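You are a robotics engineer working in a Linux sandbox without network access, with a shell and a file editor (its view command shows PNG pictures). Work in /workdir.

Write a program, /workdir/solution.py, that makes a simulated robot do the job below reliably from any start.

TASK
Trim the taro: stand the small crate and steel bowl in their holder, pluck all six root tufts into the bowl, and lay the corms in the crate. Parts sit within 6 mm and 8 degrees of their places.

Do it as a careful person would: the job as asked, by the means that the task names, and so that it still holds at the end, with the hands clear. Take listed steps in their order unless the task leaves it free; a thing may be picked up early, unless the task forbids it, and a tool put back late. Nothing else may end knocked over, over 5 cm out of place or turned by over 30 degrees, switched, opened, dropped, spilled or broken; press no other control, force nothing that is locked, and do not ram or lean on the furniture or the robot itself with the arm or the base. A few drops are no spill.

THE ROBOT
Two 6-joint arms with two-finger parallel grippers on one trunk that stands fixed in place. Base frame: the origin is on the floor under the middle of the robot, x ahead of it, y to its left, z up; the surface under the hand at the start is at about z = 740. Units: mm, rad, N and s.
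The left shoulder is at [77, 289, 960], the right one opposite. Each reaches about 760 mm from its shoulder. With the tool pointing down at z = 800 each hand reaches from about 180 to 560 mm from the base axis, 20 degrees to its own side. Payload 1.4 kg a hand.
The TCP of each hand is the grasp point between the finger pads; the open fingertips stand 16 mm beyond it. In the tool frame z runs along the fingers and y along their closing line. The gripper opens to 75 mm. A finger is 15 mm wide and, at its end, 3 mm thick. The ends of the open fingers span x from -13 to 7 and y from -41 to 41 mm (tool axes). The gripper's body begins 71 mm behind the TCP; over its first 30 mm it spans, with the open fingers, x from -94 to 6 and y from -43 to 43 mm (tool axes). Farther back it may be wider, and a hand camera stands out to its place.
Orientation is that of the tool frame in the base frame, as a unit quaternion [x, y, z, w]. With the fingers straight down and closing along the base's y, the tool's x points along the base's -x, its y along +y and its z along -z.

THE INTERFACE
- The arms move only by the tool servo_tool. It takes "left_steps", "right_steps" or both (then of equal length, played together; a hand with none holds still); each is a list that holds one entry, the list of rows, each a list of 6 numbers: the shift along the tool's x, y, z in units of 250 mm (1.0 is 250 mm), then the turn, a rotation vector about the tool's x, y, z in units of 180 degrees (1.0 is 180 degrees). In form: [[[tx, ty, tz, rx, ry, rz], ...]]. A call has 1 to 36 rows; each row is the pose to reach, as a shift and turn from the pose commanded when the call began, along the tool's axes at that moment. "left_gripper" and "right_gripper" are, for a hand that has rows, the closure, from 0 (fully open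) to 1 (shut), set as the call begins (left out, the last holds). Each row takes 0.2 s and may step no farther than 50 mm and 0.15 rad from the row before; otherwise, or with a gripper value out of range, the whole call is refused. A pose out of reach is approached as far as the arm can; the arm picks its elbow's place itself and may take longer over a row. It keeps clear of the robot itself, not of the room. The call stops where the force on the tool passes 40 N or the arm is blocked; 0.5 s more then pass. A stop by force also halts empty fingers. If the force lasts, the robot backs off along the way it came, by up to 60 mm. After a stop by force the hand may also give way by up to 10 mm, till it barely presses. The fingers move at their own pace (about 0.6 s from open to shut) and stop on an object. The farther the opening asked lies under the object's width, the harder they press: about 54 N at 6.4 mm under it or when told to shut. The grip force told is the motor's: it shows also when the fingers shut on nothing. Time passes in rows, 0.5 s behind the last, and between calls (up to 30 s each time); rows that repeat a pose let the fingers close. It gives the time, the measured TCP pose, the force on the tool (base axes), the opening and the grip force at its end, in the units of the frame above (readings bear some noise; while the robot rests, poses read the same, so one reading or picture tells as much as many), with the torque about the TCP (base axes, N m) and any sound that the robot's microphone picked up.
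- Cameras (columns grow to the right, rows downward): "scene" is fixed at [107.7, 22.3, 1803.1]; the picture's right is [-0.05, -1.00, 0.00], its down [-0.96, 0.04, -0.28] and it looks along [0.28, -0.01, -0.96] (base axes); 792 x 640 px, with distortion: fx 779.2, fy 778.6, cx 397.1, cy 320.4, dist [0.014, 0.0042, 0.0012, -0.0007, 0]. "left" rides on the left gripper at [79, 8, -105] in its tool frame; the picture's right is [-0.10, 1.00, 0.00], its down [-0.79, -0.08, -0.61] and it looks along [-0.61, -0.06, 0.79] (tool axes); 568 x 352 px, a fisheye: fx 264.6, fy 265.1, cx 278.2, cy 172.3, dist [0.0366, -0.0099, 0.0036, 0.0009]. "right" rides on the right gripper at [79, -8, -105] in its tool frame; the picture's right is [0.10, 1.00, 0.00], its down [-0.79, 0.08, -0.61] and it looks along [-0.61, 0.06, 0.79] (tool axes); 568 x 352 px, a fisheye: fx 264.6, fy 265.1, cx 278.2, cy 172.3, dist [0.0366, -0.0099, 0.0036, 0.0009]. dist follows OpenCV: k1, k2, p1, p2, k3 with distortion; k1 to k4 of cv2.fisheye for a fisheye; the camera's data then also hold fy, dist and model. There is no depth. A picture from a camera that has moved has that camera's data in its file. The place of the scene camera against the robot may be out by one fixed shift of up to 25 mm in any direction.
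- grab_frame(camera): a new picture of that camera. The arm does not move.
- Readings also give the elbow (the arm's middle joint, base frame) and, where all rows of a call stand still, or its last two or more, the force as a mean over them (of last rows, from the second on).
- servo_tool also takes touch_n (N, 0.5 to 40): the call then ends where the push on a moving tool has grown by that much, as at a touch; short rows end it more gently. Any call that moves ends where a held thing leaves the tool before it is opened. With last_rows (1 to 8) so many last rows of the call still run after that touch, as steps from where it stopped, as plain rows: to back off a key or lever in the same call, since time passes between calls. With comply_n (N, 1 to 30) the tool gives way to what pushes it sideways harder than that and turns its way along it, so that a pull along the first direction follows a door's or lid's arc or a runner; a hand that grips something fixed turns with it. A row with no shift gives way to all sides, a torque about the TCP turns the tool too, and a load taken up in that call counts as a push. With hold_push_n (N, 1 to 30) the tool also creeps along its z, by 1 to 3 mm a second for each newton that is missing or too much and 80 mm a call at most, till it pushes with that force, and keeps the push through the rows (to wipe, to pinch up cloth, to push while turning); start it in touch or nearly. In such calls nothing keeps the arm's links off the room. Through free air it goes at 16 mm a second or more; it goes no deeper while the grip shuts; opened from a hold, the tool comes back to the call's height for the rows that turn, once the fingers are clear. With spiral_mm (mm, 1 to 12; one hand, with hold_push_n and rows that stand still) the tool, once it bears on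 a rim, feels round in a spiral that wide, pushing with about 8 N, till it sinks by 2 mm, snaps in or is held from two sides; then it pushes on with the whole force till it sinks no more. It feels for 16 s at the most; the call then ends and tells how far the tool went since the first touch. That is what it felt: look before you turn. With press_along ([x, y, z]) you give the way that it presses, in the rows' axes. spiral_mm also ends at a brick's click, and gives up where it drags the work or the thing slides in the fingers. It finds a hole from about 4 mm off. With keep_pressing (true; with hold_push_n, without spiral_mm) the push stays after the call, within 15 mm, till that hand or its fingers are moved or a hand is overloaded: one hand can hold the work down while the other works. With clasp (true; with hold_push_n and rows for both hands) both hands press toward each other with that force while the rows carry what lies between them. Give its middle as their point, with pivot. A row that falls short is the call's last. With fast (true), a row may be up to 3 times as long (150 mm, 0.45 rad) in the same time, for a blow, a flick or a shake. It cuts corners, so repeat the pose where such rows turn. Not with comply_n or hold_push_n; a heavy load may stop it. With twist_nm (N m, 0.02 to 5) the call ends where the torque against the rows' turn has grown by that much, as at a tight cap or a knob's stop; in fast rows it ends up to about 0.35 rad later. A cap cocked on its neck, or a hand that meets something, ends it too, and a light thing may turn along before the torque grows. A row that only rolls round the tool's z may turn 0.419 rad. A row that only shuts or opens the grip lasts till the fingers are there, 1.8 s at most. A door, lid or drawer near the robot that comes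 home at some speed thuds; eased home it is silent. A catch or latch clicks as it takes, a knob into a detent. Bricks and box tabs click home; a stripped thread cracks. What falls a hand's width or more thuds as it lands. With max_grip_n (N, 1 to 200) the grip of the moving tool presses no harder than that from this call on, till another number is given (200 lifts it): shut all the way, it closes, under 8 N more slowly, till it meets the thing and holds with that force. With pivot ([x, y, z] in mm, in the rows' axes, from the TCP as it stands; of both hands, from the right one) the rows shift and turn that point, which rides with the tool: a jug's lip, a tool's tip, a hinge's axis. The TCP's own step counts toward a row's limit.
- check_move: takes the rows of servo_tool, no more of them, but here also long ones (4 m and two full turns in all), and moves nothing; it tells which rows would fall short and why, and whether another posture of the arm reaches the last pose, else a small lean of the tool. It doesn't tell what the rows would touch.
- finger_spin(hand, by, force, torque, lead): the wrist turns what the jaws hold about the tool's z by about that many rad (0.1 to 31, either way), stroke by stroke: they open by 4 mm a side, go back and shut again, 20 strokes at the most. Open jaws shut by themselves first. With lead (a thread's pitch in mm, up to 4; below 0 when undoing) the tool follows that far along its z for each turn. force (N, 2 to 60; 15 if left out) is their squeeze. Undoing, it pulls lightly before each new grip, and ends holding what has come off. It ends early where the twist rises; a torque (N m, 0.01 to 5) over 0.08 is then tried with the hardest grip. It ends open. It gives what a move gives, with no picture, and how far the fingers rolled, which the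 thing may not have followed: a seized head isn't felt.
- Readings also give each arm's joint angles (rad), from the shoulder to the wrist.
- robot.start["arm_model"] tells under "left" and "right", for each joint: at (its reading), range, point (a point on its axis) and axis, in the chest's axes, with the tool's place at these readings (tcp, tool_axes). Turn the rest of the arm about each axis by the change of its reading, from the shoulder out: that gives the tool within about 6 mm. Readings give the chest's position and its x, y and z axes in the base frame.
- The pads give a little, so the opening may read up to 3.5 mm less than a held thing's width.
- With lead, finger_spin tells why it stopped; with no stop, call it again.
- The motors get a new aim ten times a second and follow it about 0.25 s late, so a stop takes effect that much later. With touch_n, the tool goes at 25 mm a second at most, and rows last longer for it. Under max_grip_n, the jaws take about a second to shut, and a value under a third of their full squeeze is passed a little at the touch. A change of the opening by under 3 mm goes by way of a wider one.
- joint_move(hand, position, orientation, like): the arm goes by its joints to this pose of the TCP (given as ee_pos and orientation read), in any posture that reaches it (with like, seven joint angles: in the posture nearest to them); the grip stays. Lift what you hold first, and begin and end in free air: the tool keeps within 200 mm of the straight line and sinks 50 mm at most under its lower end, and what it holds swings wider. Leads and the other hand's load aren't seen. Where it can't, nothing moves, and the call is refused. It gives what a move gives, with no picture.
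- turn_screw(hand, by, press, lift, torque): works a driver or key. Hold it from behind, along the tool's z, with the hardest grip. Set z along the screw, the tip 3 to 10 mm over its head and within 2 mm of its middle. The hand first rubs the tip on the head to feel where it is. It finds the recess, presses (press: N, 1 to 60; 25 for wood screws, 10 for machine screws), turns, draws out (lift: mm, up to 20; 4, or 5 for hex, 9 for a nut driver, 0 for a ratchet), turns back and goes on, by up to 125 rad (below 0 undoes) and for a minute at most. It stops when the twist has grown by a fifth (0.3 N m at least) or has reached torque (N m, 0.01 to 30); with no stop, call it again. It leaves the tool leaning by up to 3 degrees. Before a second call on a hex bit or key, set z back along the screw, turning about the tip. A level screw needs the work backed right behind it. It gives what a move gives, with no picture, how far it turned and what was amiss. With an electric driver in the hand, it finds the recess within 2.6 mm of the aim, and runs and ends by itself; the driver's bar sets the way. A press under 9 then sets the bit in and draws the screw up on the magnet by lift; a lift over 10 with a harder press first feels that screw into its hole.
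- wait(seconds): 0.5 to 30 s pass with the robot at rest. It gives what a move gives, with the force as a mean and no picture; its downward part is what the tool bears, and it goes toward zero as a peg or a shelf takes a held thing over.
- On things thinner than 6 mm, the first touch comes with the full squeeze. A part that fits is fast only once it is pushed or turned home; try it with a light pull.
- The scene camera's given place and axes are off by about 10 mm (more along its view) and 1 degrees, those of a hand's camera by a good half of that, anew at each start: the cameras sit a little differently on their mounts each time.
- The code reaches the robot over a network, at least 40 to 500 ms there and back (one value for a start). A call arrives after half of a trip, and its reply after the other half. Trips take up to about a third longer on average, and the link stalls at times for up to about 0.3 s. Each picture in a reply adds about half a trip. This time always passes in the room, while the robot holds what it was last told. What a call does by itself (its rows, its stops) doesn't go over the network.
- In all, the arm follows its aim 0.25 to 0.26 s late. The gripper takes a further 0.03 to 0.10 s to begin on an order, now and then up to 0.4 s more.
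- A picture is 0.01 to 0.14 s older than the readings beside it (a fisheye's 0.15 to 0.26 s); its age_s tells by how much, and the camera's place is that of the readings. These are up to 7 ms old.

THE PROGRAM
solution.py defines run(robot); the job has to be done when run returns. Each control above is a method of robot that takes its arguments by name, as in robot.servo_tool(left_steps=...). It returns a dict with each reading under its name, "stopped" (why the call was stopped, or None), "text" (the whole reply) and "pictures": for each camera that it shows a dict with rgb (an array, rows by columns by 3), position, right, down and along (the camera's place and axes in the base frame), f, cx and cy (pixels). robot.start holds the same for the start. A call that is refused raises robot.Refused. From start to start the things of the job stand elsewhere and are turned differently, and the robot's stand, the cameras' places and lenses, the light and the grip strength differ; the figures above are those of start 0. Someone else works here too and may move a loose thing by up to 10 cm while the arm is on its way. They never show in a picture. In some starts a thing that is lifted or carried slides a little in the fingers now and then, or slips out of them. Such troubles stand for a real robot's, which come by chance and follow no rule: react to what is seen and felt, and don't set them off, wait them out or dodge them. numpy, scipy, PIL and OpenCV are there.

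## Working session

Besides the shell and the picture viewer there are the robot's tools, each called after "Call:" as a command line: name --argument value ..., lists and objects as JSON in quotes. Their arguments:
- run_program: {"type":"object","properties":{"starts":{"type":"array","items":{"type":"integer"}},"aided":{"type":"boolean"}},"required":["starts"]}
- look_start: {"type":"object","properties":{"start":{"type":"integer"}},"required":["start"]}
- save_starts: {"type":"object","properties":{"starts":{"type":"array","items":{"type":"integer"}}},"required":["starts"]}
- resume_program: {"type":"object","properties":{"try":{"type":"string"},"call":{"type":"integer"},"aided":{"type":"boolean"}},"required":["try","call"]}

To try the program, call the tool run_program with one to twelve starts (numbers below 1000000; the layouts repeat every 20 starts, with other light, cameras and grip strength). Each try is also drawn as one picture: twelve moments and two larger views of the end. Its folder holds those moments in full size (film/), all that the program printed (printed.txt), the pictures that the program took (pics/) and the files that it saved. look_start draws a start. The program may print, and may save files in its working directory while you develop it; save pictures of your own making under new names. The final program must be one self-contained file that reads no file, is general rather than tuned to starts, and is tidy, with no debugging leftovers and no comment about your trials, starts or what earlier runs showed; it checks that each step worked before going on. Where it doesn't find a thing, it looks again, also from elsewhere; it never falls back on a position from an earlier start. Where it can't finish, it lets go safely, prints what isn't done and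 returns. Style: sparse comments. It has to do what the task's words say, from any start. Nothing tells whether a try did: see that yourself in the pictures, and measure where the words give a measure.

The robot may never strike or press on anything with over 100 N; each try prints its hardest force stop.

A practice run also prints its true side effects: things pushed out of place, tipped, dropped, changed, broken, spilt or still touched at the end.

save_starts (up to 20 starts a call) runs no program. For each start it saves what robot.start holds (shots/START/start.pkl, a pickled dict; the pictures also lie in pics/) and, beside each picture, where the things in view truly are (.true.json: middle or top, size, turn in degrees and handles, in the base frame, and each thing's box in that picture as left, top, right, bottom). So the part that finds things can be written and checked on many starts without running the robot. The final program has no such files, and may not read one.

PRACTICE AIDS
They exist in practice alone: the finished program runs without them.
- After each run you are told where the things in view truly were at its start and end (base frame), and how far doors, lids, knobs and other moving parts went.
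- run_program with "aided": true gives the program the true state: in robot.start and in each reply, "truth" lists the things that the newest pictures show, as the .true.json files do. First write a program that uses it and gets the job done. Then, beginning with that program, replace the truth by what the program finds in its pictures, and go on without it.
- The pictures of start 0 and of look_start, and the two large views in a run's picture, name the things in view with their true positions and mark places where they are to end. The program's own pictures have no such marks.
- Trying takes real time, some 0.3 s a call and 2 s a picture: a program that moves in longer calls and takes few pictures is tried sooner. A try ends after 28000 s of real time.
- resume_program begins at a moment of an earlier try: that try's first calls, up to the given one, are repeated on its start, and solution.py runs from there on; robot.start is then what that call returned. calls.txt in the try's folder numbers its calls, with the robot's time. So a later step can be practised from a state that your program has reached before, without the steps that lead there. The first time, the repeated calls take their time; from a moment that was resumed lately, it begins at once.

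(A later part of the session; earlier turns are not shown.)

```bash
cd /workdir; cat src/6_job.py
```

```text
# ---------------------------------------------------------------- grips

def tool_turns(hand, p):
    """A spread of tool poses at a point."""
    swing, tilt, roll = combos(np.linspace(-1.2, 1.2, 5), np.linspace(-0.3, 1.05, 10), np.linspace(-2, 2, 15))
    return pointing(p, bearing(hand, p) + swing, tilt, roll)


def tuft_grips(thing):
    """Grips on a loose tuft, or on a corm's tuft along its root and across the corm's short axis."""
    at = apply(thing.T, thing.tuft) if isinstance(thing, Corm) else thing.at
    G = tool_turns("right", at) @ shift(3, 0, -8 if isinstance(thing, Corm) else -6)
    if isinstance(thing, Tuft):
        return G, 2 * lean(G) ** 2
    out, closing = unit(at - thing.at), G[:, :3, 1]
    fingers = apply(inv(thing.T) @ G, finger_points(24, (16, 3, -13)).reshape(-1, 3))
    free = Corm(thing.T).distance(fingers.reshape(-1, 3)).reshape(len(G), -1).min(1) + 1
    cost = 2 * (1 + G[:, :3, 2] @ out) + 8 * (closing @ out) ** 2 + (closing @ thing.T[:3, 0]) ** 2 + 3 * closing[:, 2] ** 2
    return G, np.where(free > 0, cost + 2 * np.exp(-np.abs(free) / 2), np.inf)


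def corm_grips(hand, corm):
    """Grips across a corm's short axis."""
    G = tool_turns(hand, corm.at)
    closing = G[:, :3, 1]
    askew = np.abs(closing @ corm.T[:3, 0])
    G = shift(0, 0, 2 + 16 * np.abs(closing[:, 2])) @ G @ shift(3, 0, -1)
    return G, np.where(askew < 0.5, 10 * askew ** 2 + lean(G) ** 2 + 6 * closing[:, 2] ** 2, np.inf)


def wall_grips(thing):
    """Grips on the wall of the crate or the bowl, in its own frame."""
    tilts = np.linspace(-1.2, 1.2, 13)
    if isinstance(thing, Bowl):
        around, tilt, flip = combos(np.linspace(0, 2 * np.pi, 24, endpoint=False), tilts, [0, np.pi])
        rim = rz(around) @ shift(BOWL_RIM - 1.5, 0, BOWL_HEIGHT) @ ry(np.arctan2(BOWL_RIM - BOWL_FOOT, BOWL_HEIGHT))
        return rim @ pointing([0, 0, -11], np.pi / 2, tilt, flip), tilt ** 2
    side, along, tilt, flip = combos(np.arange(4), np.linspace(-1, 1, 7), tilts, [0, np.pi])
    out, along = (CRATE[side % 2] - CRATE_WALL) / 2, along * (CRATE[1 - side % 2] / 2 - 28)
    G = rz(side * np.pi / 2) @ pointing(np.c_[out, along, np.full(len(out), CRATE[2] - 14)], np.pi / 2, tilt, flip)
    return G, tilt ** 2 + (along / 55) ** 2 + out / 60


def way_in(thing, grip):
    """The foot's corner under the grip, and the poses by which it goes in first and is drawn to the rim for the rest to follow."""
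    if isinstance(thing, Crate):
        side = np.copysign([1, 1, 0], grip)
        corner = side * CRATE / 2
    else:
        side = unit(grip * [1, 1, 0])
        corner = side * BOWL_FOOT
    tipped = shift(corner) @ twist(np.r_[0, 0, 0, 0.06 * np.cross(UP, side)]) @ shift(-corner)
    way = [shift(out * side + z * UP) @ tipped for out, z in ((-7, RIM_HEIGHT + 8), (-7, 3), (6, 2))]
    return corner, np.array(way + [shift(4 * side - UP)])


def cost_of_reach(hand, p):
    return np.maximum(norm((p - shoulder(hand))[..., :2]) - 470, 0) / 60


class Handling(Motion):
    """Takes things and puts them down, looking before each grip."""

    def refit(self, thing, views):
        """Updates a thing's pose from close views; raises a Setback if the last doesn't show it there."""
        for seen in [views[-1:]] + [views] * (len(views) > 1):
            if isinstance(thing, Tuft):
                at, share = fit_tuft(seen, thing.at)
                T = shift(at)
            elif isinstance(thing, Corm):
                T, share = fit_corm(seen, thing.T)
            else:
                T, share = fit_vessel(seen, thing, thing.T, free=thing.at[2] > TABLE_Z + 2.5)
            note('  refit',thing.name,len(seen),'share %.2f'%share,T[:3,3]-thing.at) #dev
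            if share < 0.35 or norm(T[:3, 3] - thing.at) > 25:
                raise Setback(f"the {thing.name} is not where it was")
        thing.T = T
        if isinstance(thing, Corm) and not thing.bare:
            score = find_tuft(views, thing)
            note('  tuft score %.2f'%score) #dev
        check(self, thing, views[-1]) #dev

    def rate_grips(self, hand, thing, G, cost, gap, later=()):
        tool = gripper_spheres(hand, gap)
        stages = [(G, tool), (G @ shift(0, 0, -45), tool), (shift(0, 0, 20) @ G, tool)] + [(T, tool) for T in later]
        skip = [thing] if isinstance(thing, (Corm, Tuft)) else []
        return self.plan.rate(hand, stages, cost, skip)

    def take(self, hand, thing, choose, gap, widths, anchor):
        """Grips a thing at the pose that `choose` gives and lifts it; `anchor` gives the point that the grip follows."""
        self.park(OTHER[hand])
        first = self.look(hand, apply(thing.T, thing.spheres[:, :3]), 170 + thing.reach * 0.8, apply(choose(), [79, 0, -150]))
        self.refit(thing, [first])
        G = choose()
        before, turned = anchor(), heading(thing.T)
        self.go(hand, G @ shift(0, 0, -45), gap, 15, rest=2)
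        self.refit(thing, [first, self.snap(hand)])
        G = shift(anchor()) @ rz(wrap(heading(thing.T) - turned) * isinstance(thing, Crate)) @ shift(-before) @ G
        if norm(untwist(inv(self.tool(hand)) @ G)[:2]) > 5:
            self.slide({hand: G @ shift(0, 0, -38)})
        self.slide({hand: G})
        if self.settle(hand, G) > 5:
            raise Setback(f"something keeps the fingers from the {thing.name}")
        T = self.tool(hand)
        self.shut(hand, thing, inv(T) @ thing.T, widths)
        self.plan.things.remove(thing)
        self.slide({hand: shift(0, 0, 20) @ T})

    def shut(self, hand, thing, hold, widths):
        self.heard = ""
        gap = self.grip(hand, 0)
        note('  shut',hand,thing.name,gap) #dev
        if not widths[0] < gap < widths[1]:
            self.grip(hand, widths[1] + 12)
            raise Setback(f"the grip on the {thing.name} failed")
        self.arm[hand].carry(thing, hold)

    def release(self, hand, back=35):
        """Opens a little and draws the hand back; the load stays where it is."""
        arm = self.arm[hand]
        thing, T = arm.load, self.tool(hand)
        thing.T = self.held(hand)
        arm.carry(None)
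        self.grip(hand, arm.gap + (9 if isinstance(thing, Corm) else 20))
        self.slide({hand: T @ shift(0, 0, -back)}, rest=2)
        return thing

    def free_spots(self, radius, spacing):
        """Points of the table with that much room around them, and the room beyond it."""
        x, y = combos(np.arange(-200, 250, spacing), np.arange(-560, 561, spacing))
        P = apply(self.cal.holder(), np.c_[x, y, np.zeros(len(x))])
        around = np.vstack([circle(r, 8, 12) for r in np.linspace(radius - 20, 0, 4)])
        room = self.plan.distance(P[:, None] + around).min(1) - 20
        good = (room > 0) & (P[:, 0] > 195 + radius) & (x > radius - 240)
        return P[good], room[good]

    def corm_places(self, hand, corm, hold, gap, P, cost):
        """Tool poses that lay a held corm with its middle at one of the points P, and their costs."""
        turns = tool_turns(hand, P.mean(0))
        turns[:, :3, 3] = 0
        lying = turns @ hold
        awkward = 12 * lying[:, 2, 0] ** 2 + 2 * turns[:, 2, 1] ** 2 + 0.5 * lean(turns) ** 2
        if corm.tuft is not None:
            awkward += 10 * (1 - unit(lying[:, :3, :3] @ corm.tuft)[:, 2])
        if self.crate.holds(P[0]):
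            awkward += 2.5 * (lying[:, :3, 0] @ self.crate.T[:3, 0]) ** 2
        i, j = combos(np.arange(len(P)), np.argsort(awkward)[:330])
        G = shift(P[i] - lying[j, :3, 3]) @ turns[j]
        opened = gripper_spheres(hand, gap + 9)
        loaded = np.vstack([gripper_spheres(hand, gap), moved(hold, corm.spheres)])
        stages = [(G, opened), (shift(0, 0, 7) @ G, loaded), (shift(0, 0, 30) @ G, loaded), (G @ shift(0, 0, -35), opened)]
        return G, self.plan.rate(hand, stages, cost[i] + awkward[j])

    def lay(self, hand, P, cost):
        """Lays the held corm at one of the points P and looks where it comes to rest."""
        arm = self.arm[hand]
        G, cost = self.corm_places(hand, arm.load, arm.hold, arm.gap, P, cost)
        G = G[cheapest(cost, "lay the corm at")]
        note('  lay',hand,'cost %.1f'%cost.min(),apply(inv(self.cal.holder()),(G@arm.hold)[:3,3]),'lean %.0f'%np.degrees(lean(G))) #dev
        self.park(OTHER[hand])
        self.go(hand, shift(0, 0, 30) @ G, margin=15)
        self.settle(hand, shift(0, 0, 30) @ G, 3.0)
        self.slide({hand: G}, 10)
        corm = self.release(hand)
        self.plan.things.append(corm)
        return corm

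    def lay_aside(self, hand, later=None):
        """Lays the held corm on a free spot of the table, best one that both hands or else the hand `later` reach."""
        P, room = self.free_spots(45, 22)
        cost = cost_of_reach(hand, P) + np.minimum(cost_of_reach(OTHER[hand], P), 3) + 3 * np.exp(-room / 12)
        cost += norm(P - self.tool(hand)[:3, 3]) / 300 + (3 * cost_of_reach(later, P) if later else 0)
        best = np.argsort(cost)[:30]
        corm = self.lay(hand, P[best] + UP * (CORM_SHORT - 1), cost[best])
        corm.T = shift(*corm.at[:2], TABLE_Z + CORM_SHORT - 2) @ rz(heading(corm.T))
        corm.tuft = None if corm.tuft is None else UP * TUFT_OUT
        self.refit(corm, [self.snap(hand)])

    def take_corm(self, hand, corm):
        def choose():
            G, cost = corm_grips(hand, corm)
            return G[cheapest(self.rate_grips(hand, corm, G, cost, 68), "grip the corm at")]

        self.take(hand, corm, choose, 68, Corm.widths, lambda: corm.at)

    def corm_grip_cost(self, hand, corm):
        return self.rate_grips(hand, corm, *corm_grips(hand, corm), 68).min()

    def set_down(self, hand, T, way=()):
        """Takes the held crate or bowl through the poses of a way onto the pose T, and lets go."""
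        arm = self.arm[hand]
        for stop in way or [T]:
            self.slide({hand: stop @ inv(arm.hold)}, 7)
            note('  way',untwist(inv(T)@stop)[:3],untwist(inv(T)@self.held(hand))*[1,1,1,57,57,57]) #dev
        arm.weight = 0.0
        self.slide({hand: shift(0, 0, -3) @ T @ inv(arm.hold)}, 7)
        note('  down',untwist(inv(T)@self.held(hand))*[1,1,1,57,57,57]) #dev
        thing = self.release(hand, 45)
        thing.T = T
        self.plan.things.append(thing)

    def let_go(self, hand):
        """Lowers the load straight down and opens."""
        spheres = moved(self.held(hand), self.arm[hand].load.spheres)
        room = np.minimum(self.plan.distance(spheres[:, :3]), spheres[:, 2] - TABLE_Z) - spheres[:, 3]
        self.slide({hand: shift(0, 0, -max(room.min(), 0)) @ self.tool(hand)}, 8)
        if room.min() < 5:
            self.plan.things.append(self.release(hand))

    def stand_aside(self, hand):
        """Stands the held crate or bowl on a free spot of the table within easy reach."""
        arm = self.arm[hand]
        P, room = self.free_spots(arm.load.reach - 20, 30)
        cost = cost_of_reach(hand, P) + 2 * np.exp(-room / 15) + norm(P - self.held(hand)[:3, 3]) / 150
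        i, yaw = combos(np.argsort(cost)[:40], np.linspace(0, 2 * np.pi, 24, endpoint=False))
        T = shift(P[i]) @ rz(yaw)
        G = T @ inv(arm.hold)
        stages = [(shift(0, 0, 20) @ G, arm.spheres()), (G, gripper_spheres(hand, 30)), (G @ shift(0, 0, -45), gripper_spheres(hand, 30))]
        best = cheapest(self.plan.rate(hand, stages, cost[i]), f"stand the {arm.load.name} at")
        self.go(hand, stages[0][0][best])
        self.set_down(hand, T[best])


# ---------------------------------------------------------------- the job

class Job(Handling):
    def __init__(self, robot):
        super().__init__(robot)
        self.crate = self.bowl = self.card = None
        self.seated, self.tufts_in_bowl = set(), 0

    def seat_of(self, thing):
        return self.cal.holder() @ shift(thing.place)

    @property
    def corms(self):
        return self.plan.of_kind(Corm)

    def survey(self, views):
        """Finds all things anew, looking from more places while some are missing."""
        extra = [("left", [430, 400]), ("right", [430, -400]), ("left", [330, 60]), ("right", [330, -60]),
                 ("left", [680, 380]), ("right", [680, -380])]
        if Crate in self.seated:
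            views = views + [self.look_into(self.crate, hand) for hand in SIDE]
        while True:
            try:
                self.note_things(Survey(views, self.cal.holder()))
                if len(self.corms) >= CORM_COUNT or not extra:
                    return
            except Setback:
                if not extra:
                    raise
            for hand, (x, y) in extra[:2]:
                views = views + [self.look(hand, np.array([x, y, TABLE_Z]), 300)]
                self.park(hand)
            extra = extra[2:]

    def note_things(self, survey):
        self.card = self.card or survey.card()
        survey.leave_out(self.card)
        self.crate, self.bowl = self.vessel(survey, Crate, self.crate), self.vessel(survey, Bowl, self.bowl)
        found = survey.produce(self.crate, self.bowl)
        for corm in (thing for thing in found if isinstance(thing, Corm)):
            corm.bare = self.tufts_in_bowl >= CORM_COUNT or any(old.bare and norm(old.at - corm.at) < 15 for old in self.corms)
            corm.tuft = None if corm.bare else corm.tuft
        self.plan.things[2:] = [self.card, self.crate, self.bowl] + found
        note('survey',[(t.name,t.at.round().tolist(),getattr(t,'tuft',None) is not None,getattr(t,'bare',0)) for t in self.plan.things[3:]]) #dev

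    def vessel(self, survey, kind, last):
        thing = survey.vessel(kind, last)
        if kind in self.seated and (thing is None or norm((thing.T - self.seat_of(kind))[:2, 3]) < 12):
            return kind(self.seat_of(kind))
        if thing is None:
            raise Setback(f"the {kind.name} is not in sight")
        self.seated.discard(kind)
        return thing

    def look_into(self, thing, hand=None):
        hand = hand or min(SIDE, key=lambda hand: norm(thing.at - shoulder(hand)))
        self.park(OTHER[hand])
        view = self.look(hand, apply(thing.T, thing.inside), 130 + thing.reach * 0.8, steepness=12)
        self.cal.locate(view, learn=False)
        return view

    def seat(self, thing):
        """Stands the crate or the bowl in its place of the holder, with the other hand's camera watching."""
        hand, seat = thing.hand, self.seat_of(thing)
        arm, watcher = self.arm[hand], OTHER[hand]
        seats = seat @ rz(np.linspace(0, 2 * np.pi, 2 if isinstance(thing, Crate) else 24, endpoint=False))
        grips, awkward = wall_grips(thing)
        goal = None

        def choose():
            nonlocal goal
            near = np.argsort(np.where(ik(hand, thing.T @ grips, self.plan.offset[hand])[1] > 0, awkward, np.inf))[:300]
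            i, j = combos(near, np.arange(len(seats)))
            G, H = thing.T @ grips[i], seats[j] @ grips[i]
            far = 0.2 * norm(ik(hand, G)[0] - ik(hand, H)[0])
            cost = self.rate_grips(hand, thing, G, awkward[i] + far, 36, [H, shift(0, 0, 30) @ H, H @ shift(0, 0, -45)])
            goal = seats[j[cost.argmin()]] if np.isfinite(cost).any() else None
            if goal is None:
                cost = self.rate_grips(hand, thing, G, awkward[i], 36)
            note('  wall grip',thing.name,'cost %.1f'%cost.min(),goal is not None,'lean %.0f'%np.degrees(lean(G[cost.argmin()]))) #dev
            return G[cheapest(cost, f"grip the {thing.name} at")]

        self.take(hand, thing, choose, 36, thing.widths, lambda: apply(thing.T, 40 * UP))
        if goal is None:
            self.stand_aside(hand)
            return
        corner, way = way_in(thing, inv(arm.hold)[:3, 3])
        hover, *way = goal @ way
        self.go(hand, hover @ inv(arm.hold))
        for attempt in range(3):
            self.settle(hand, hover @ inv(arm.hold), 3.0, arm.hold @ shift(corner), 90)
            outline = apply(goal, thing.spheres[:, :3])
            views = [self.snap(watcher) if attempt else self.look(watcher, outline, 280, steepness=1), self.snap(hand)]
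            for view in views:
                self.cal.locate(view)
            T, share = fit_vessel(views, thing, self.held(hand), free=True)
            note('  hover share %.2f'%share,'change',untwist(inv(self.held(hand))@T)*[1,1,1,57,57,57],'off',untwist(inv(hover)@T)*[1,1,1,57,57,57]) #dev
            thing.T = T; check(self, thing, views[-1]) #dev
            if share < 0.3:
                raise Setback(f"the {thing.name} has shifted in the fingers")
            arm.hold = inv(self.tool(hand)) @ T
            if norm(apply(T, corner) - apply(hover, corner)) + 80 * norm(untwist(inv(hover) @ T)[3:]) < 8:
                break
        self.set_down(hand, goal, way)
        views = [self.snap(watcher), self.look(hand, outline, 270)]
        self.park(watcher)
        if not self.is_seated(thing, views):
            raise Setback(f"the {thing.name} does not sit in its place")

    def is_seated(self, thing, views):
        for view in views:
            self.cal.locate(view)
        thing.T, share = fit_vessel(views, thing, thing.T, free=True)
        miss = untwist(inv(self.seat_of(thing)) @ thing.T)
        askew = abs(wrap(heading(thing.T) - heading(self.cal.holder()), np.pi)) * isinstance(thing, Crate)
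        note('  seated? share %.2f'%share,miss[:3],'lean %.1f askew %.1f'%(np.degrees(lean(thing.T)),np.degrees(askew))) #dev
        check(self, thing, views[-1]) #dev
        if share > 0.3 and norm(miss[:2]) < 5 and miss[2] < 3.5 and lean(thing.T) < 0.04 and askew < 0.08:
            self.seated.add(type(thing))
        return type(thing) in self.seated

    def take_tuft(self, thing):
        """Lifts a loose tuft, or a corm by its tuft."""
        def anchor():
            if isinstance(thing, Corm) and thing.tuft is None:
                raise Setback("the corm's tuft is out of sight")
            return apply(thing.T, thing.tuft) if isinstance(thing, Corm) else thing.at

        def choose():
            anchor()
            G, cost = tuft_grips(thing)
            return G[cheapest(self.rate_grips("right", thing, G, cost, 48), "grip the tuft at")]

        self.take("right", thing, choose, 48, Tuft.widths, anchor)

    def meeting(self):
        """A pose for the right hand with its corm, and the left hand's grip in the corm's frame."""
        right = self.arm["right"]
        out = unit(right.load.tuft)
        across = unit(np.cross(out, [1.0, 0, 0]))
        roll, pitch, flip = combos([-0.5, -0.25, 0, 0.25, 0.5], [-0.6, -0.3, 0, 0.3, 0.6], [0, np.pi])
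        grips = pose(np.zeros(3), np.column_stack([np.cross(across, out), across, out])) @ rx(roll) @ ry(pitch) @ rz(flip) @ shift(3, 0, 0)
        opened, closed = gripper_spheres("left", OPEN), gripper_spheres("right", right.gap)
        free = np.array([(cdist(apply(G, opened[:, :3]), closed[:, :3]) - opened[:, 3:] - closed[:, 3]).min() for G in right.hold @ grips])
        awkward = np.where(free > 10, 3 * roll ** 2 + 3 * pitch ** 2, np.inf)
        x, y, z, azimuth, tilt, spin = combos([280, 340, 400, 460], [-80, 0, 80], [30, 60, 95, 135], np.linspace(0.4, 1.9, 4),
                                              np.linspace(0.4, 1.5, 4), np.linspace(-2, 2, 9))
        T = pointing(np.c_[x, y, z + TABLE_Z + 75], azimuth, tilt, spin)
        below = (T @ right.hold)[:, :3, 3]
        cost = z / 60 + sum(1.5 * (norm((below - thing.at)[:, :2]) < thing.reach) for thing in (self.crate, self.bowl))
        reach = np.max([ik("left", T @ right.hold @ G, self.plan.offset["left"])[1] for G in grips[np.isfinite(awkward)]] + [0 * x], 0)
        cost = self.plan.rate("right", [(T, right.spheres() + [0, 0, 0, 5]), (T @ shift(0, 0, -45), closed)],
                              np.where(reach > 0.08, cost, np.inf), enough=200)
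        i, j = combos(np.argsort(cost)[:300], np.arange(len(grips)))
        G = T[i] @ right.hold @ grips[j]
        cost = self.plan.rate("left", [(G, opened + [0, 0, 0, 8]), (G @ shift(0, 0, -55), opened + [0, 0, 0, 8])], cost[i] + awkward[j], enough=10)
        best = cheapest(cost, "bring the hands together at")
        note('  meet cost %.1f'%cost[best],T[i[best],:3,3],azimuth[i[best]],tilt[i[best]],spin[i[best]],roll[j[best]],pitch[j[best]],ik('left',G[best])[0]) #dev
        return T[i[best]], grips[j[best]]

    def check_root(self):
        """Raises a Setback if the tuft in the right hand was heard to leave its corm."""
        right = self.arm["right"]
        if self.heard.rfind("pop") > self.heard.rfind("snap"):
            right.carry(Tuft(np.eye(4)), right.hold @ shift(right.load.tuft))
            raise Setback("the tuft came off before the corm was held")

    def pluck(self, corm):
        """The right hand lifts a corm by its tuft, the left takes the corm, and they draw apart."""
        left, right = self.arm["left"], self.arm["right"]
        self.take_tuft(corm)
        self.check_root()
        T, grip = self.meeting()
        self.go("right", T)
        self.go("left", self.held("right") @ grip @ shift(0, 0, -55), OPEN, 15, rest=2)
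        self.check_root()
        T, share = fit_corm([self.snap("left", mask_other=False)], self.held("right"), held=True)
        note('  held share %.2f'%share,untwist(inv(self.held('right'))@T)) #dev
        corm.T = T; check(self, corm, VIEWS[-1]) #dev
        if share < 0.25:
            raise Setback("the corm does not hang where it should")
        G = T @ grip
        self.slide({"left": G})
        if self.settle("left", G, 2.5) > 6:
            raise Setback("something keeps the fingers from the corm")
        self.shut("left", Corm(T), inv(self.tool("left")) @ T, Corm.widths)
        start, apart = {hand: self.tool(hand) for hand in SIDE}, (self.held("right") - self.held("left"))[:3, 3]
        out = T[:3, :3] @ unit(corm.tuft)
        for pull in (50, 80):
            self.slide({"right": shift(0.6 * pull * out) @ start["right"], "left": shift(-0.4 * pull * out) @ start["left"]}, 5)
            parted = norm((self.held("right") - self.held("left"))[:3, 3] - apart)
            note('  parted %.0f'%parted) #dev
            if parted > 25:
                break
        else:
            raise Setback("the tuft does not come off")
        left.load.bare = True
        right.carry(Tuft(T), right.hold @ shift(corm.tuft))
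        self.drop_tuft()
        self.lay_aside("left")

    def drop_tuft(self):
        """Lets the held tuft go, low in the bowl."""
        arm = self.arm["right"]
        spot = circle(22, count=CORM_COUNT)[self.tufts_in_bowl % CORM_COUNT]
        P = apply(self.seat_of(self.bowl), np.array([[*(spot[:2] * share), z] for share in (1, 0.5, 0) for z in (42, 55, 70)]))
        turns = tool_turns("right", self.bowl.at)
        turns[:, :3, 3] = 0
        i, j = combos(np.arange(len(P)), np.arange(len(turns)))
        G = shift(P[i] - (turns @ arm.hold)[j, :3, 3]) @ turns[j]
        cost = (i % 3) + (i // 3) * 0.5 + lean(G) ** 2 + 4 * G[:, 2, 1] ** 2 + 0.3 * norm(ik("right", G)[0] - self.joints("right"))
        opened = gripper_spheres("right", 46) + [0, 0, 0, 4]
        cost = self.plan.rate("right", [(G, opened), (shift(0, 0, 40) @ G, opened), (G @ shift(0, 0, -35), opened)], cost)
        G = G[cheapest(cost, "reach the bowl at")]
        self.go("right", shift(0, 0, 40) @ G)
        self.slide({"right": G})
        self.release("right")
        self.snap("right") #dev
        self.tufts_in_bowl += 1
        note('  tuft dropped',self.tufts_in_bowl,'cost %.1f'%cost.min()) #dev

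    def trim(self, corm):
        """Takes the next step toward this corm's being bare."""
        if corm.tuft is None:
            hand = min(SIDE, key=lambda hand: cost_of_reach(hand, corm.at))
            self.park(OTHER[hand])
            first = self.look(hand, corm.at, 200)
            self.refit(corm, [first, self.look(hand, corm.at, 200, first.eye)])
            corm.bare = corm.tuft is None
        elif np.isfinite(self.rate_grips("right", corm, *tuft_grips(corm), 48)).any():
            self.pluck(corm)
        else:
            hand = min(SIDE, key=lambda hand: self.corm_grip_cost(hand, corm))
            self.take_corm(hand, corm)
            self.lay_aside(hand, "right")

    def crate_spots(self):
        """Points in the crate for the next corm and their costs: the empty cells first, the far row before the near."""
        x, y, z = combos(np.linspace(-45, 45, 7), np.linspace(-77, 77, 15), [0, 12, 40])
        P = apply(self.crate.T, np.c_[x, y, z + CRATE_FLOOR + CORM_SHORT - 1])
        cells = apply(self.cal.holder() @ shift(FRAME_AT), np.c_[CELLS, np.zeros(len(CELLS))])[:, :2]
        order = 1.5 * (CELLS[:, 0] < 0)
        for corm in self.corms:
            if self.crate.holds(corm.at):
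                order[np.argmin(norm(cells - corm.at[:2]) + 20 * order)] += 8
        cost = (cdist(P[:, :2], cells) / 8 + order).min(1) + z / 8
        cost[self.plan.distance(P + 7 * UP) < CORM_SHORT + 1] = np.inf
        best = np.argsort(cost)[:45]
        return P[best], cost[best]

    def crate_next(self, corms):
        """Lays one of the corms in the crate, or brings one within reach of the hand that can."""
        P, spot_cost = self.crate_spots()
        grip = {(hand, corm): self.corm_grip_cost(hand, corm) for hand in SIDE for corm in corms}
        place = {hand: self.corm_places(hand, Corm(np.eye(4)), shift(-3, 0, 2), 44, P, spot_cost)[1].min() for hand in SIDE}
        hand, corm = min(grip, key=lambda k: grip[k] + min(place[k[0]], 50) - 0.5 * min(grip[OTHER[k[0]], k[1]], 10))
        note('crate next',hand,corm.at,'grip %.1f'%grip[hand,corm],place) #dev
        self.take_corm(hand, corm)
        if place[hand] > place[OTHER[hand]] + 8:
            self.lay_aside(hand, OTHER[hand])
            return
        self.lay(hand, P, spot_cost)
        view = self.look_into(self.crate, hand)
        survey = Survey([view], self.cal.holder())
        survey.allowed &= self.crate.holds(survey.cells)
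        expected = [corm for corm in self.corms if self.crate.holds(corm.at)]
        seen = [thing for thing in survey.produce(self.crate, self.bowl) if isinstance(thing, Corm)]
        note('  in crate',len(seen),'of',len(expected)) #dev
        if len(seen) == len(expected):
            self.plan.things = [thing for thing in self.plan.things if thing not in expected] + seen
            for corm in seen:
                corm.bare, corm.tuft = True, None
                check(self, corm, view) #dev

    def next_step(self):
        """Does the next thing that is left; False once there is none."""
        for thing in (self.crate, self.bowl):
            if type(thing) not in self.seated:
                note('SEAT',thing.name) #dev
                self.seat(thing)
                return True
        loose, untrimmed = self.plan.of_kind(Tuft), [corm for corm in self.corms if not corm.bare]
        outside = [corm for corm in self.corms if not self.crate.holds(corm.at)]
        note('STEP',len(loose),len(untrimmed),len(outside)) #dev
        if loose and self.tufts_in_bowl < CORM_COUNT:
            self.take_tuft(loose[0])
            self.drop_tuft()
        elif untrimmed:
            self.trim(min(untrimmed, key=lambda corm: abs(corm.at[1]) + 100 * self.plan.whim * self.plan.random.random()))
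        elif outside:
            self.crate_next(outside)
        else:
            return False
        return True

    def clear_hands(self):
        """Puts down what the hands hold and parks them."""
        left, right = self.arm["left"], self.arm["right"]
        if isinstance(left.load, Corm) and isinstance(right.load, Corm):
            self.release("left", 55)
        for hand, arm in self.arm.items():
            if not arm.load and self.calibrated and self.tool(hand)[2, 3] < 950:
                self.slide({hand: self.tool(hand) @ shift(0, 0, -30)})
        for arm in sorted((right, left), key=lambda arm: arm.load is not None):
            if isinstance(arm.load, Tuft):
                self.drop_tuft()
            elif isinstance(arm.load, Corm):
                self.lay_aside(arm.hand)
            elif arm.load:
                self.stand_aside(arm.hand)
            self.park(arm.hand)

    def left_to_do(self):
        inside = sum(bool(self.crate.holds(corm.at)) for corm in self.corms)
        return ([f"the {kind.name} is not in the holder" for kind in (Crate, Bowl) if kind not in self.seated]
                + [f"{self.tufts_in_bowl} tufts are known to be in the bowl"] * (self.tufts_in_bowl < CORM_COUNT)
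                + [f"{inside} corms are seen in the crate"] * (inside < CORM_COUNT))

    def work(self):
        """Works till a fresh look at the table shows nothing left to do."""
        fresh = surveyed = False
        for _ in range(70):
            try:
                if not surveyed:
                    self.clear_hands()
                    self.survey(self.sweep() if self.calibrated else self.calibrate())
                    fresh = surveyed = True
                if self.next_step():
                    fresh, self.plan.whim = False, 0.0
                elif fresh:
                    return
                else:
                    surveyed = False
            except Setback as setback:
                print("Setback:", setback)
                note('SETBACK',setback) #dev
                surveyed = False
                self.plan.whim += 0.7

    def finish(self):
        for _ in range(3):
            with suppress(Setback):
                return self.clear_hands()
        for hand, arm in list(self.arm.items()) * 6:
            with suppress(Setback):
                self.let_go(hand) if arm.load else self.park(hand)


def run(robot):
    job = Job(robot)
    job.work()
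    job.finish()
    print("; ".join(job.left_to_do()) or "Done.")
```

```bash
cd /workdir; for s in 6 8 4 5 2 3 9 11; do echo "== $s"; grep -E "SETBACK|STOP|SOUND" runs/008_start$s/dev.txt | cut -c1-120 | awk '{k=$0; sub(/^[^ ]+ +[^ ]+ +/,"",k); print}' | grep -v "pop" | head -14; grep -c SETBACK runs/008_start$s/dev.txt; done
```

```text
== 6
[106 239s] SETBACK the grip on the corm failed
[127 293s] SETBACK no free pose to grip the tuft at
[195 450s] SETBACK the grip on the corm failed
[225 520s] SETBACK the grip on the corm failed
[256 591s] SETBACK the grip on the corm failed
[309 701s] SETBACK the grip on the corm failed
[335 763s] SETBACK the grip on the corm failed
[363 825s] SETBACK the grip on the corm failed
[392 891s] SETBACK the grip on the corm failed
[419 951s] SETBACK the grip on the corm failed
[449 1013s] SETBACK the grip on the corm failed
[479 1077s] SETBACK the grip on the corm failed
[508 1139s] SETBACK the grip on the corm failed
[543 1212s] SETBACK the grip on the corm failed
43
== 8
[157 423s] SETBACK the tuft came off before the corm was held
[326 887s] SETBACK no free pose to lay the corm at
[359 977s] SETBACK no free pose to lay the corm at
[392 1064s] SETBACK no free pose to lay the corm at
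[425 1153s] SETBACK no free pose to lay the corm at
[459 1242s] SETBACK no free pose to lay the corm at
[490 1324s] SETBACK no free pose to lay the corm at
[524 1412s] SETBACK no free pose to lay the corm at
[558 1499s] SETBACK no free pose to lay the corm at
[591 1585s] SETBACK no free pose to lay the corm at
[625 1673s] SETBACK no free pose to lay the corm at
[659 1755s] SETBACK no free pose to lay the corm at
[694 1842s] SETBACK no free pose to lay the corm at
[726 1926s] SETBACK no free pose to lay the corm at
16
== 4
[171 382s] SETBACK the tuft came off before the corm was held
[349 814s] SETBACK no free pose to lay the corm at
[383 894s] SETBACK no free pose to lay the corm at
[417 970s] SETBACK no free pose to lay the corm at
[449 1050s] SETBACK no free pose to lay the corm at
[484 1127s] SETBACK no free pose to lay the corm at
[515 1199s] SETBACK no free pose to lay the corm at
[547 1272s] SETBACK no free pose to lay the corm at
[578 1338s] SETBACK no free pose to lay the corm at
[610 1410s] SETBACK no free pose to lay the corm at
10
== 5
[344 880s] STOP time: 880.0
[344 880s] SETBACK stopped in row 19 (left hand): the force on the tool passed its limit at 40 N (the readings are from 
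1
== 2
0
== 3
0
== 9
0
== 11
0
```

```bash
cd /workdir; cat src/5_move.py; cat dev/log.py; cat tmp/tr.py
```

```text
# ---------------------------------------------------------------- moving

class Arm:
    """Joint readings q, the motors' aim, and the load with its pose `hold` in the tool's frame."""
    FRICTION = np.array([4.0, 7.0, 3.5, 5.0, 4.5, 5.0]) / 1000
    FRICTION_PER_NM = np.array([0.0, 0.7, 1.0, 4.0, 6.0, 6.0]) / 1000
    STIFFNESS = np.array([80.0, 80.0, 80.0, 10.0, 10.0, 10.0])
    DROOP = np.array([0.0, 0.0, -3.0, 0.0, 0.0, 0.0]) / 1000

    def __init__(self, hand):
        self.hand, self.q, self.aim, self.gap = hand, None, None, OPEN
        self.carry(None)

    def carry(self, load, hold=None):
        self.load, self.hold, self.held_gap, self.weight = load, hold, self.gap, load.weight if load else 0.0

    def burden(self, q):
        return self.weight * levers(self.hand, q, 6, self.hold[:3, 3]) if self.load else 0.0

    def sag(self, q):
        """How far the aim must lie from the posture q to bear the load."""
        return self.DROOP - self.burden(q) / self.STIFFNESS

    def friction(self, q):
        return self.FRICTION + self.FRICTION_PER_NM * np.abs(gravity_torque(self.hand, q) + self.burden(q))

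    @property
    def lead(self):
        """The part of the aim that bears on the joints' friction."""
        return self.aim - self.q - self.sag(self.q)

    @property
    def posture(self):
        return self.q, np.tanh((self.aim - self.q) / 0.002), gravity_torque(self.hand, self.q)

    def spheres(self, gap=None):
        tool = gripper_spheres(self.hand, self.gap if gap is None else gap)
        return np.vstack([tool, moved(self.hold, self.load.spheres)]) if self.load else tool


class Motion:
    """Moves the arms to true poses, making up for their offsets and their friction."""

    def __init__(self, robot):
        self.robot, self.cal, self.plan = robot, Calibration(), Planner()
        self.arm = {hand: Arm(hand) for hand in SIDE}
        self.heard, self.calibrated = "", False
        self.read(robot.start)
        for arm in self.arm.values():
            arm.aim = arm.q.copy()

    def read(self, reply):
        self.heard += str(reply.get("heard", ""))
        for hand, arm in self.arm.items():
            arm.q, arm.gap = np.delete(reply[f"{hand}_joint angles"], 2), reply[f"{hand}_finger_gap"]

    def tool(self, hand):
        return self.cal.tool(hand, self.arm[hand].posture)

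    def joints(self, hand):
        return ik(hand, self.tool(hand))[0]

    def held(self, hand):
        return self.tool(hand) @ self.arm[hand].hold

    def beside(self, hand, load=True):
        """The spheres of the other arm."""
        arm = self.arm[OTHER[hand]]
        return arm_spheres(arm.hand, self.joints(arm.hand), arm.spheres() if load else gripper_spheres(arm.hand, arm.gap))

    def servo(self, aims, **options):
        """Plays rows of joint aims; raises a Setback where an arm is stopped or loses its load."""
        count = len(next(iter(aims.values())))
        for part in np.array_split(np.arange(count), (count + 35) // 36):
            steps = {}
            for hand, rows in aims.items():
                d = untwist(inv(fk(hand, self.arm[hand].aim)) @ fk(hand, rows[part]))
                steps[f"{hand}_steps"] = [(d / np.repeat([250, np.pi], 3)).tolist()]
            try:
                reply = self.robot.servo_tool(**steps, **options)
            except self.robot.Refused as refusal:
                raise Setback(f"a move was refused: {refusal}") from refusal
            self.read(reply)
            trouble = reply["stopped"] or next((key for key in reply if "out of reach" in key), None)
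            for hand, rows in aims.items():
                self.arm[hand].aim = self.arm[hand].q.copy() if trouble else rows[part[-1]]
            for arm in self.arm.values():
                if arm.load and arm.gap < 0.45 * arm.held_gap:
                    trouble = f"the {arm.load.name} slipped from the {arm.hand} hand"
                    arm.carry(None)
            if trouble:
                raise Setback(trouble)

    def aims_along(self, hand, legs):
        """Aims for legs of true joint angles that begin where the arm stands."""
        arm, path = self.arm[hand], np.vstack(legs)
        first = arm.q + arm.sag(arm.q) - self.joints(hand)
        last = self.cal.offset(hand, path[-1]) + arm.sag(path[-1])
        gone = np.r_[0, np.cumsum(norm(np.diff(path, axis=0)) + 1e-9)]
        path = path + first + np.outer(gone / gone[-1], last - first)
        aims, lead, friction = [arm.aim], arm.lead, arm.friction(path[-1])
        for step, q in zip(np.diff(path, axis=0), path[1:]):
            lead = np.clip(lead + 8 * step, -friction, friction)
            aims.append(q + lead)
        aims, ends = np.clip(aims, Q_LOW + 0.003, Q_HIGH - 0.003), np.cumsum([len(leg) for leg in legs])
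        return [aims[max(a - 1, 0):b] for a, b in zip(np.r_[0, ends], ends)]

    @staticmethod
    def paced(hand, aims, step):
        """Rows along a path of aims that go `step` mm at most, and gather and lose speed gently."""
        T = fk(hand, aims)
        d = untwist(inv(T[:-1]) @ T[1:])
        turned = np.maximum(norm(d[:, 3:]), np.abs(np.diff(aims, axis=0)).max(1))
        effort = np.r_[0, np.cumsum(np.maximum(norm(d[:, :3]) / step, turned / min(0.135, step / 150)) + 1e-9)]
        for count in itertools.count(2):
            middles = np.arange(count) + 0.5
            speed = np.minimum(1, min(0.8, 13 / step) * np.minimum(middles, count - middles))
            if speed.sum() >= effort[-1]:
                at = np.cumsum(speed) / speed.sum() * effort[-1]
                return list(np.column_stack([np.interp(at, effort, a) for a in aims.T]))

    def follow(self, ways, step, rest=0, **options):
        """Moves each hand along its legs, and then rests for some rows."""
        rows = {hand: sum((self.paced(hand, aims, step) for aims in self.aims_along(hand, legs)), [])
                for hand, legs in ways.items()}
        count = max(len(r) for r in rows.values()) + rest
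        self.servo({hand: np.array(r + r[-1:] * (count - len(r))) for hand, r in rows.items()}, **options)

    def go(self, hand, T, gap=None, margin=20.0, rest=0):
        """Takes a free way to the pose T, and sets the opening on the way."""
        arm = self.arm[hand]
        tool = arm.spheres(None if gap is None else max(gap, arm.gap))
        legs = self.plan.route(hand, self.joints(hand), ik(hand, T)[0], tool, self.beside(hand), margin)
        self.follow({hand: legs}, 32 if arm.load else 45, rest, **({} if gap is None else {f"{hand}_gripper": 1 - gap / OPEN}))

    def slide(self, goals, step=14.0, rest=0):
        """Moves each hand straight to its pose."""
        self.follow({hand: [ik(hand, line(self.tool(hand), T))[0]] for hand, T in goals.items()}, step, rest)

    def settle(self, hand, T, tolerance=1.5, point=np.eye(4), lever=60.0):
        """Corrects the hand's pose till a point that rides with it is as at T; gives what is left of the error."""
        arm, weights = self.arm[hand], np.repeat([1, lever], 3)
        for attempt in range(5):
            miss = untwist(inv(self.tool(hand) @ point) @ T @ point) * weights
            if norm(miss) < tolerance + 0.25 * attempt or attempt == 4:
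                return norm(miss[:3])
            J = (untwist(inv(fk(hand, arm.q) @ point) @ fk(hand, arm.q + 1e-4 * np.eye(6)) @ point) * weights / 1e-4).T
            options, friction = [], arm.friction(arm.q)
            for free in itertools.product((0, 1), repeat=6):
                A = J * free
                step = np.linalg.solve(A.T @ A + 1200 * np.eye(6), A.T @ miss)
                reversals = norm(J.T) * friction @ (step * arm.lead < 0)
                options.append((norm(miss - J @ step) + 0.08 * reversals + 0.03 * sum(free), step))
            step = min(options, key=lambda o: o[0])[1]
            step = step / max(1, np.abs(step).max() / 0.04)
            slack = np.sign(step) * np.clip(0.85 * friction - np.sign(step) * arm.lead, 0, 2 * friction)
            aim = np.clip(arm.aim + step + slack, Q_LOW + 0.003, Q_HIGH - 0.003)
            self.servo({hand: arm.aim + np.outer([0.55, 0.9, 1, 1], aim - arm.aim)})

    def grip(self, hand, gap):
        """Sets the opening and gives the one that is reached."""
        self.servo({hand: self.arm[hand].aim[None]}, **{f"{hand}_gripper": 1 - np.clip(gap, 0, OPEN) / OPEN})
        return self.arm[hand].gap

    def snap(self, hand, mask_other=True):
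        arm = self.arm[hand]
        picture = self.robot.grab_frame(camera=hand)["pictures"][hand]
        view = View(picture, hand, arm.posture, arm.gap, self.cal.gain[hand])
        view.T = self.cal.camera(hand, arm.posture)
        view.beside = self.beside(hand, load=False) if mask_other else (np.zeros((0, 3)), np.zeros(0))
        view.mask_robot(self.cal.mount[hand], *view.beside)
        return view

    def viewpoints(self, hand, target, distances, rolls, above=0.2):
        """Tool poses whose camera has a point somewhat above its picture's middle, and the lines from there to the camera."""
        swing, tilt, roll, distance = combos(np.linspace(-0.9, 0.9, 5), np.linspace(-0.45, 1.2, 12), rolls, distances)
        T = pointing(np.zeros(3), bearing(hand, target) + swing, tilt, roll)
        camera = T @ self.cal.mount[hand]
        out = -distance[:, None] * (camera[:, :3, :3] @ unit([0, -above, 1]))
        T[:, :3, 3] = target + out - camera[:, :3, 3]
        return T, out

    def look(self, hand, points, distance, apart=None, steepness=2.0):
        """A view of some points from about that distance, steep and from another side than the point `apart`."""
        points, arm = np.atleast_2d(points), self.arm[hand]
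        target = points.mean(0)
        T, out = self.viewpoints(hand, target, distance * np.array([1, 1.2, 1.45, 1.75, 2.1]), np.linspace(-1.8, 1.8, 9), 0.36)
        cost = 0.3 * norm(ik(hand, T)[0] - self.joints(hand)) + 3 * norm(out) / distance + 4 * steepness * (1 - unit(out)[:, 2]) ** 2
        cost += 8 * hidden(apply(inv(T @ self.cal.mount[hand]), points)).mean(1)
        if apart is not None:
            cost += 25 * np.maximum(unit(out) @ unit(apart - target) - 0.82, 0)
        cost = self.plan.rate(hand, [(T, arm.spheres(OPEN) + [0, 0, 0, 15])], cost, other=self.beside(hand))
        self.go(hand, T[cheapest(cost, "look from")], rest=2 * (arm.gap > OPEN - 3))
        if arm.gap <= OPEN - 3:
            self.grip(hand, OPEN)
        return self.snap(hand)

    @staticmethod
    def overhead(hand, azimuth):
        """A high pose near the shoulder; the azimuth counts outward."""
        azimuth = azimuth * SIDE[hand]
        return pointing(shoulder(hand) + [215 * np.cos(azimuth), 215 * np.sin(azimuth), 25], azimuth, -0.05)

    def park(self, hand, gap=None):
        if norm((self.overhead(hand, 0.5) - self.tool(hand))[:3, 3]) > 40:
            self.go(hand, self.overhead(hand, 0.5), gap)

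    def sweep(self):
        """Views of the whole table, from both hands."""
        views = []
        self.park("right")
        for hand in SIDE:
            for azimuth in (-0.9, -0.2, 0.5):
                self.go(hand, self.overhead(hand, azimuth), OPEN, rest=2)
                views.append(self.snap(hand))
        return views

    def tour(self, hand, target):
        """Views of a point from postures that differ widely."""
        T, out = self.viewpoints(hand, target, (260, 330, 400), np.linspace(-1.7, 1.7, 7))
        cost = self.plan.rate(hand, [(T, self.arm[hand].spheres() + [0, 0, 0, 15])],
                              np.where(unit(out)[:, 2] > 0.55, 0, np.inf), other=self.beside(hand), enough=len(T))
        q, chosen, views = ik(hand, T)[0] * [2, 2, 2, 1.5, 2, 1], [cheapest(cost, "see the holder from")], []
        while len(chosen) < 6:
            chosen.append(np.argmin(0.15 * cost - cdist(q, q[chosen]).min(1)))
        for i in sorted(chosen, key=lambda i: q[i, 5]):
            self.go(hand, T[i], rest=2)
            views.append(self.snap(hand))
        self.park(hand)
        return views

    def calibrate(self):
        """Finds the holder, learns the arms' errors from views of it, and gives these views."""
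        cal, views = self.cal, self.sweep()
        if not cal.find_holder(views):
            views += [self.look(hand, np.array([520, 0, TABLE_Z]), 330) for hand in SIDE]
            if not cal.find_holder(views):
                raise Setback("the holder is not in sight")
        self.plan.things[1:] = [Holder(cal.holder()), Card(cal.holder() @ shift(70, 0, 0), 750)]
        views = self.tour("left", cal.holder()[:3, 3]) + self.tour("right", cal.holder()[:3, 3]) + views
        for hand in SIDE:
            own = [view for view in views if view.hand == hand]
            cal.fit_fingers(hand, own)
            cal.balance(hand, own)
            for view in own:
                view.develop(cal.gain[hand])
                view.mask_robot(cal.mount[hand], *view.beside)
        for view in views:
            cal.locate(view)
        if np.median([cal.locate(view, learn=False) for view in views]) < 0.3:
            self.cal = Calibration()
            raise Setback("the views of the holder do not agree")
        cal.find_table_edge(views)
        cal.pin_holder()
        self.plan.of_kind(Holder)[0].T, self.plan.floor = cal.holder(), TABLE_Z
        for hand in SIDE:
            self.plan.offset[hand] = cal.offset(hand, np.array([0.3, 0.7, 1.4, 0.7, 1.5, 0.0]))
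        self.calibrated = True
        return views
import pickle, time, traceback
np.set_printoptions(precision=2,suppress=True,linewidth=200)
LOG=[]; VIEWS=[]; TXT=open('dev.txt','w'); NOW=[0.0,0]; TRUTH={}
def note(*a):
    print('[%d %.0fs]'%(NOW[1],NOW[0]),*a,file=TXT); TXT.flush()
class Proxy:
    def __init__(s,robot):
        s._r=robot; s.start=robot.start; s.Refused=robot.Refused; s.last=robot.start
    def __getattr__(s,name):
        f=getattr(s._r,name)
        def call(**kw):
            rep=f(**kw); NOW[1]+=1
            if 'time' in rep: NOW[0]=rep['time']; s.last=rep
            if rep.get('truth'): TRUTH['now']=rep['truth']
            LOG.append((name,kw,{k:v for k,v in rep.items() if k not in('pictures','text')}))
            if rep.get('stopped') or any('out of reach' in k for k in rep): note('STOP',rep['text'][:300])
            for k in rep:
                if 'sound' in k or 'hear' in k: note('SOUND',k,rep[k])
            return rep
        return call
keep=('hand','posture','gap','f','c','k','T','beside','call','truth','tool')
class Light:
    def __init__(s,v): vars(s).update({k:getattr(v,k) for k in keep}); s.clear=v.clear>.5
_snap=Motion.snap
def snap(self,hand,*a,**k):
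    v=_snap(self,hand,*a,**k); v.call=NOW[1]; v.truth=LOG[-1][2].get('truth'); v.tool=self.tool(hand); VIEWS.append(v)
    if len(VIEWS)>40: VIEWS[-40]=Light(VIEWS[-40])
    return v
Motion.snap=snap
def dump(job):
    pickle.dump({'log':LOG,'start':{k:v for k,v in job.robot.start.items() if k!='pictures'},'cal':{k:v for k,v in vars(job.cal).items()},
      'views':[dict({k:getattr(v,k) for k in keep},clear=np.packbits(v.clear>.5)) for v in VIEWS]},open('log.pkl','wb'))

def gauge(job):
    c=[t['centre'] for t in job.robot.start.get('truth') or [] if t['name']=='taro corm' and t['size'][0]==65]
    return job.cal.holder()@inv(shift(c[0][0]+170,c[0][1]-42,740)) if c else None
def check(job,thing,view):
    W=gauge(job)
    if W is None or not view.truth: return
    def err(name,p):
        ts=[t for t in view.truth if t['name']==name]
        if not ts: return 'unseen'
        t=min(ts,key=lambda t:norm(apply(W,t['centre'])-p)); return '%s yaw %.0f tilt %s'%((p-apply(W,t['centre'])).round(1),np.degrees(wrap(heading(thing.T)-heading(W)-np.radians(t['yaw']+90*(thing.name=='crate')),np.pi)),t['tilt'])
    name,z={'crate':('small crate',37.5),'bowl':('steel bowl',31.5),'corm':('taro corm',0),'tuft':('root tuft',0)}[thing.name]
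    note('    truth err',thing.name,err(name,apply(thing.T,[0,0,z])),*(['tuft',err('root tuft',apply(thing.T,thing.tuft))] if getattr(thing,'tuft',None) is not None else []))
_settle=Motion.settle
def settle(self,hand,T,*a,**k):
    n=NOW[1]; e0=norm((self.tool(hand)-T)[:3,3]); e=_settle(self,hand,T,*a,**k); note('    settle %.1f -> %.1f in %d'%(e0,e,NOW[1]-n)); return e
Motion.settle=settle
def run(robot):
    job=Job(Proxy(robot))
    import builtins; out=builtins.print
    globals()['print']=lambda *a,**k: None if a and a[0]=='Setback:' else out(*a,**k)
    try:
        job.work(); job.look_into(job.bowl,"right"); job.finish(); print("; ".join(job.left_to_do()) or "Done.")
    except Exception: note(traceback.format_exc()); print(traceback.format_exc()[-500:])
    finally: dump(job)
exec(open('/workdir/tmp/dev.py').read())
run,a,b=sys.argv[1],int(sys.argv[2]),int(sys.argv[3])
R=Run(run)
for l in open(R.dir+'/dev.txt'):
    if l.startswith('[') and l[1].isdigit() and a<=int(l[1:].split()[0])<=b: print(l.rstrip()[:170])
for c in R.calls:
    if a<=c<=b and R.raw[c]['truth']:
        print(c,R.raw[c]['hand'],'tool',R.raw[c]['tool'][:3,3].round(),[(t['name'][5],apply(R.W,t['centre']).round().astype(int).tolist(),t['tilt']) for t in R.raw[c]['truth'] if t['name'] in('taro corm','root tuft') and not(t['name']=='root tuft' and t['centre'][2]<770 and t['centre'][0]>480)])
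```

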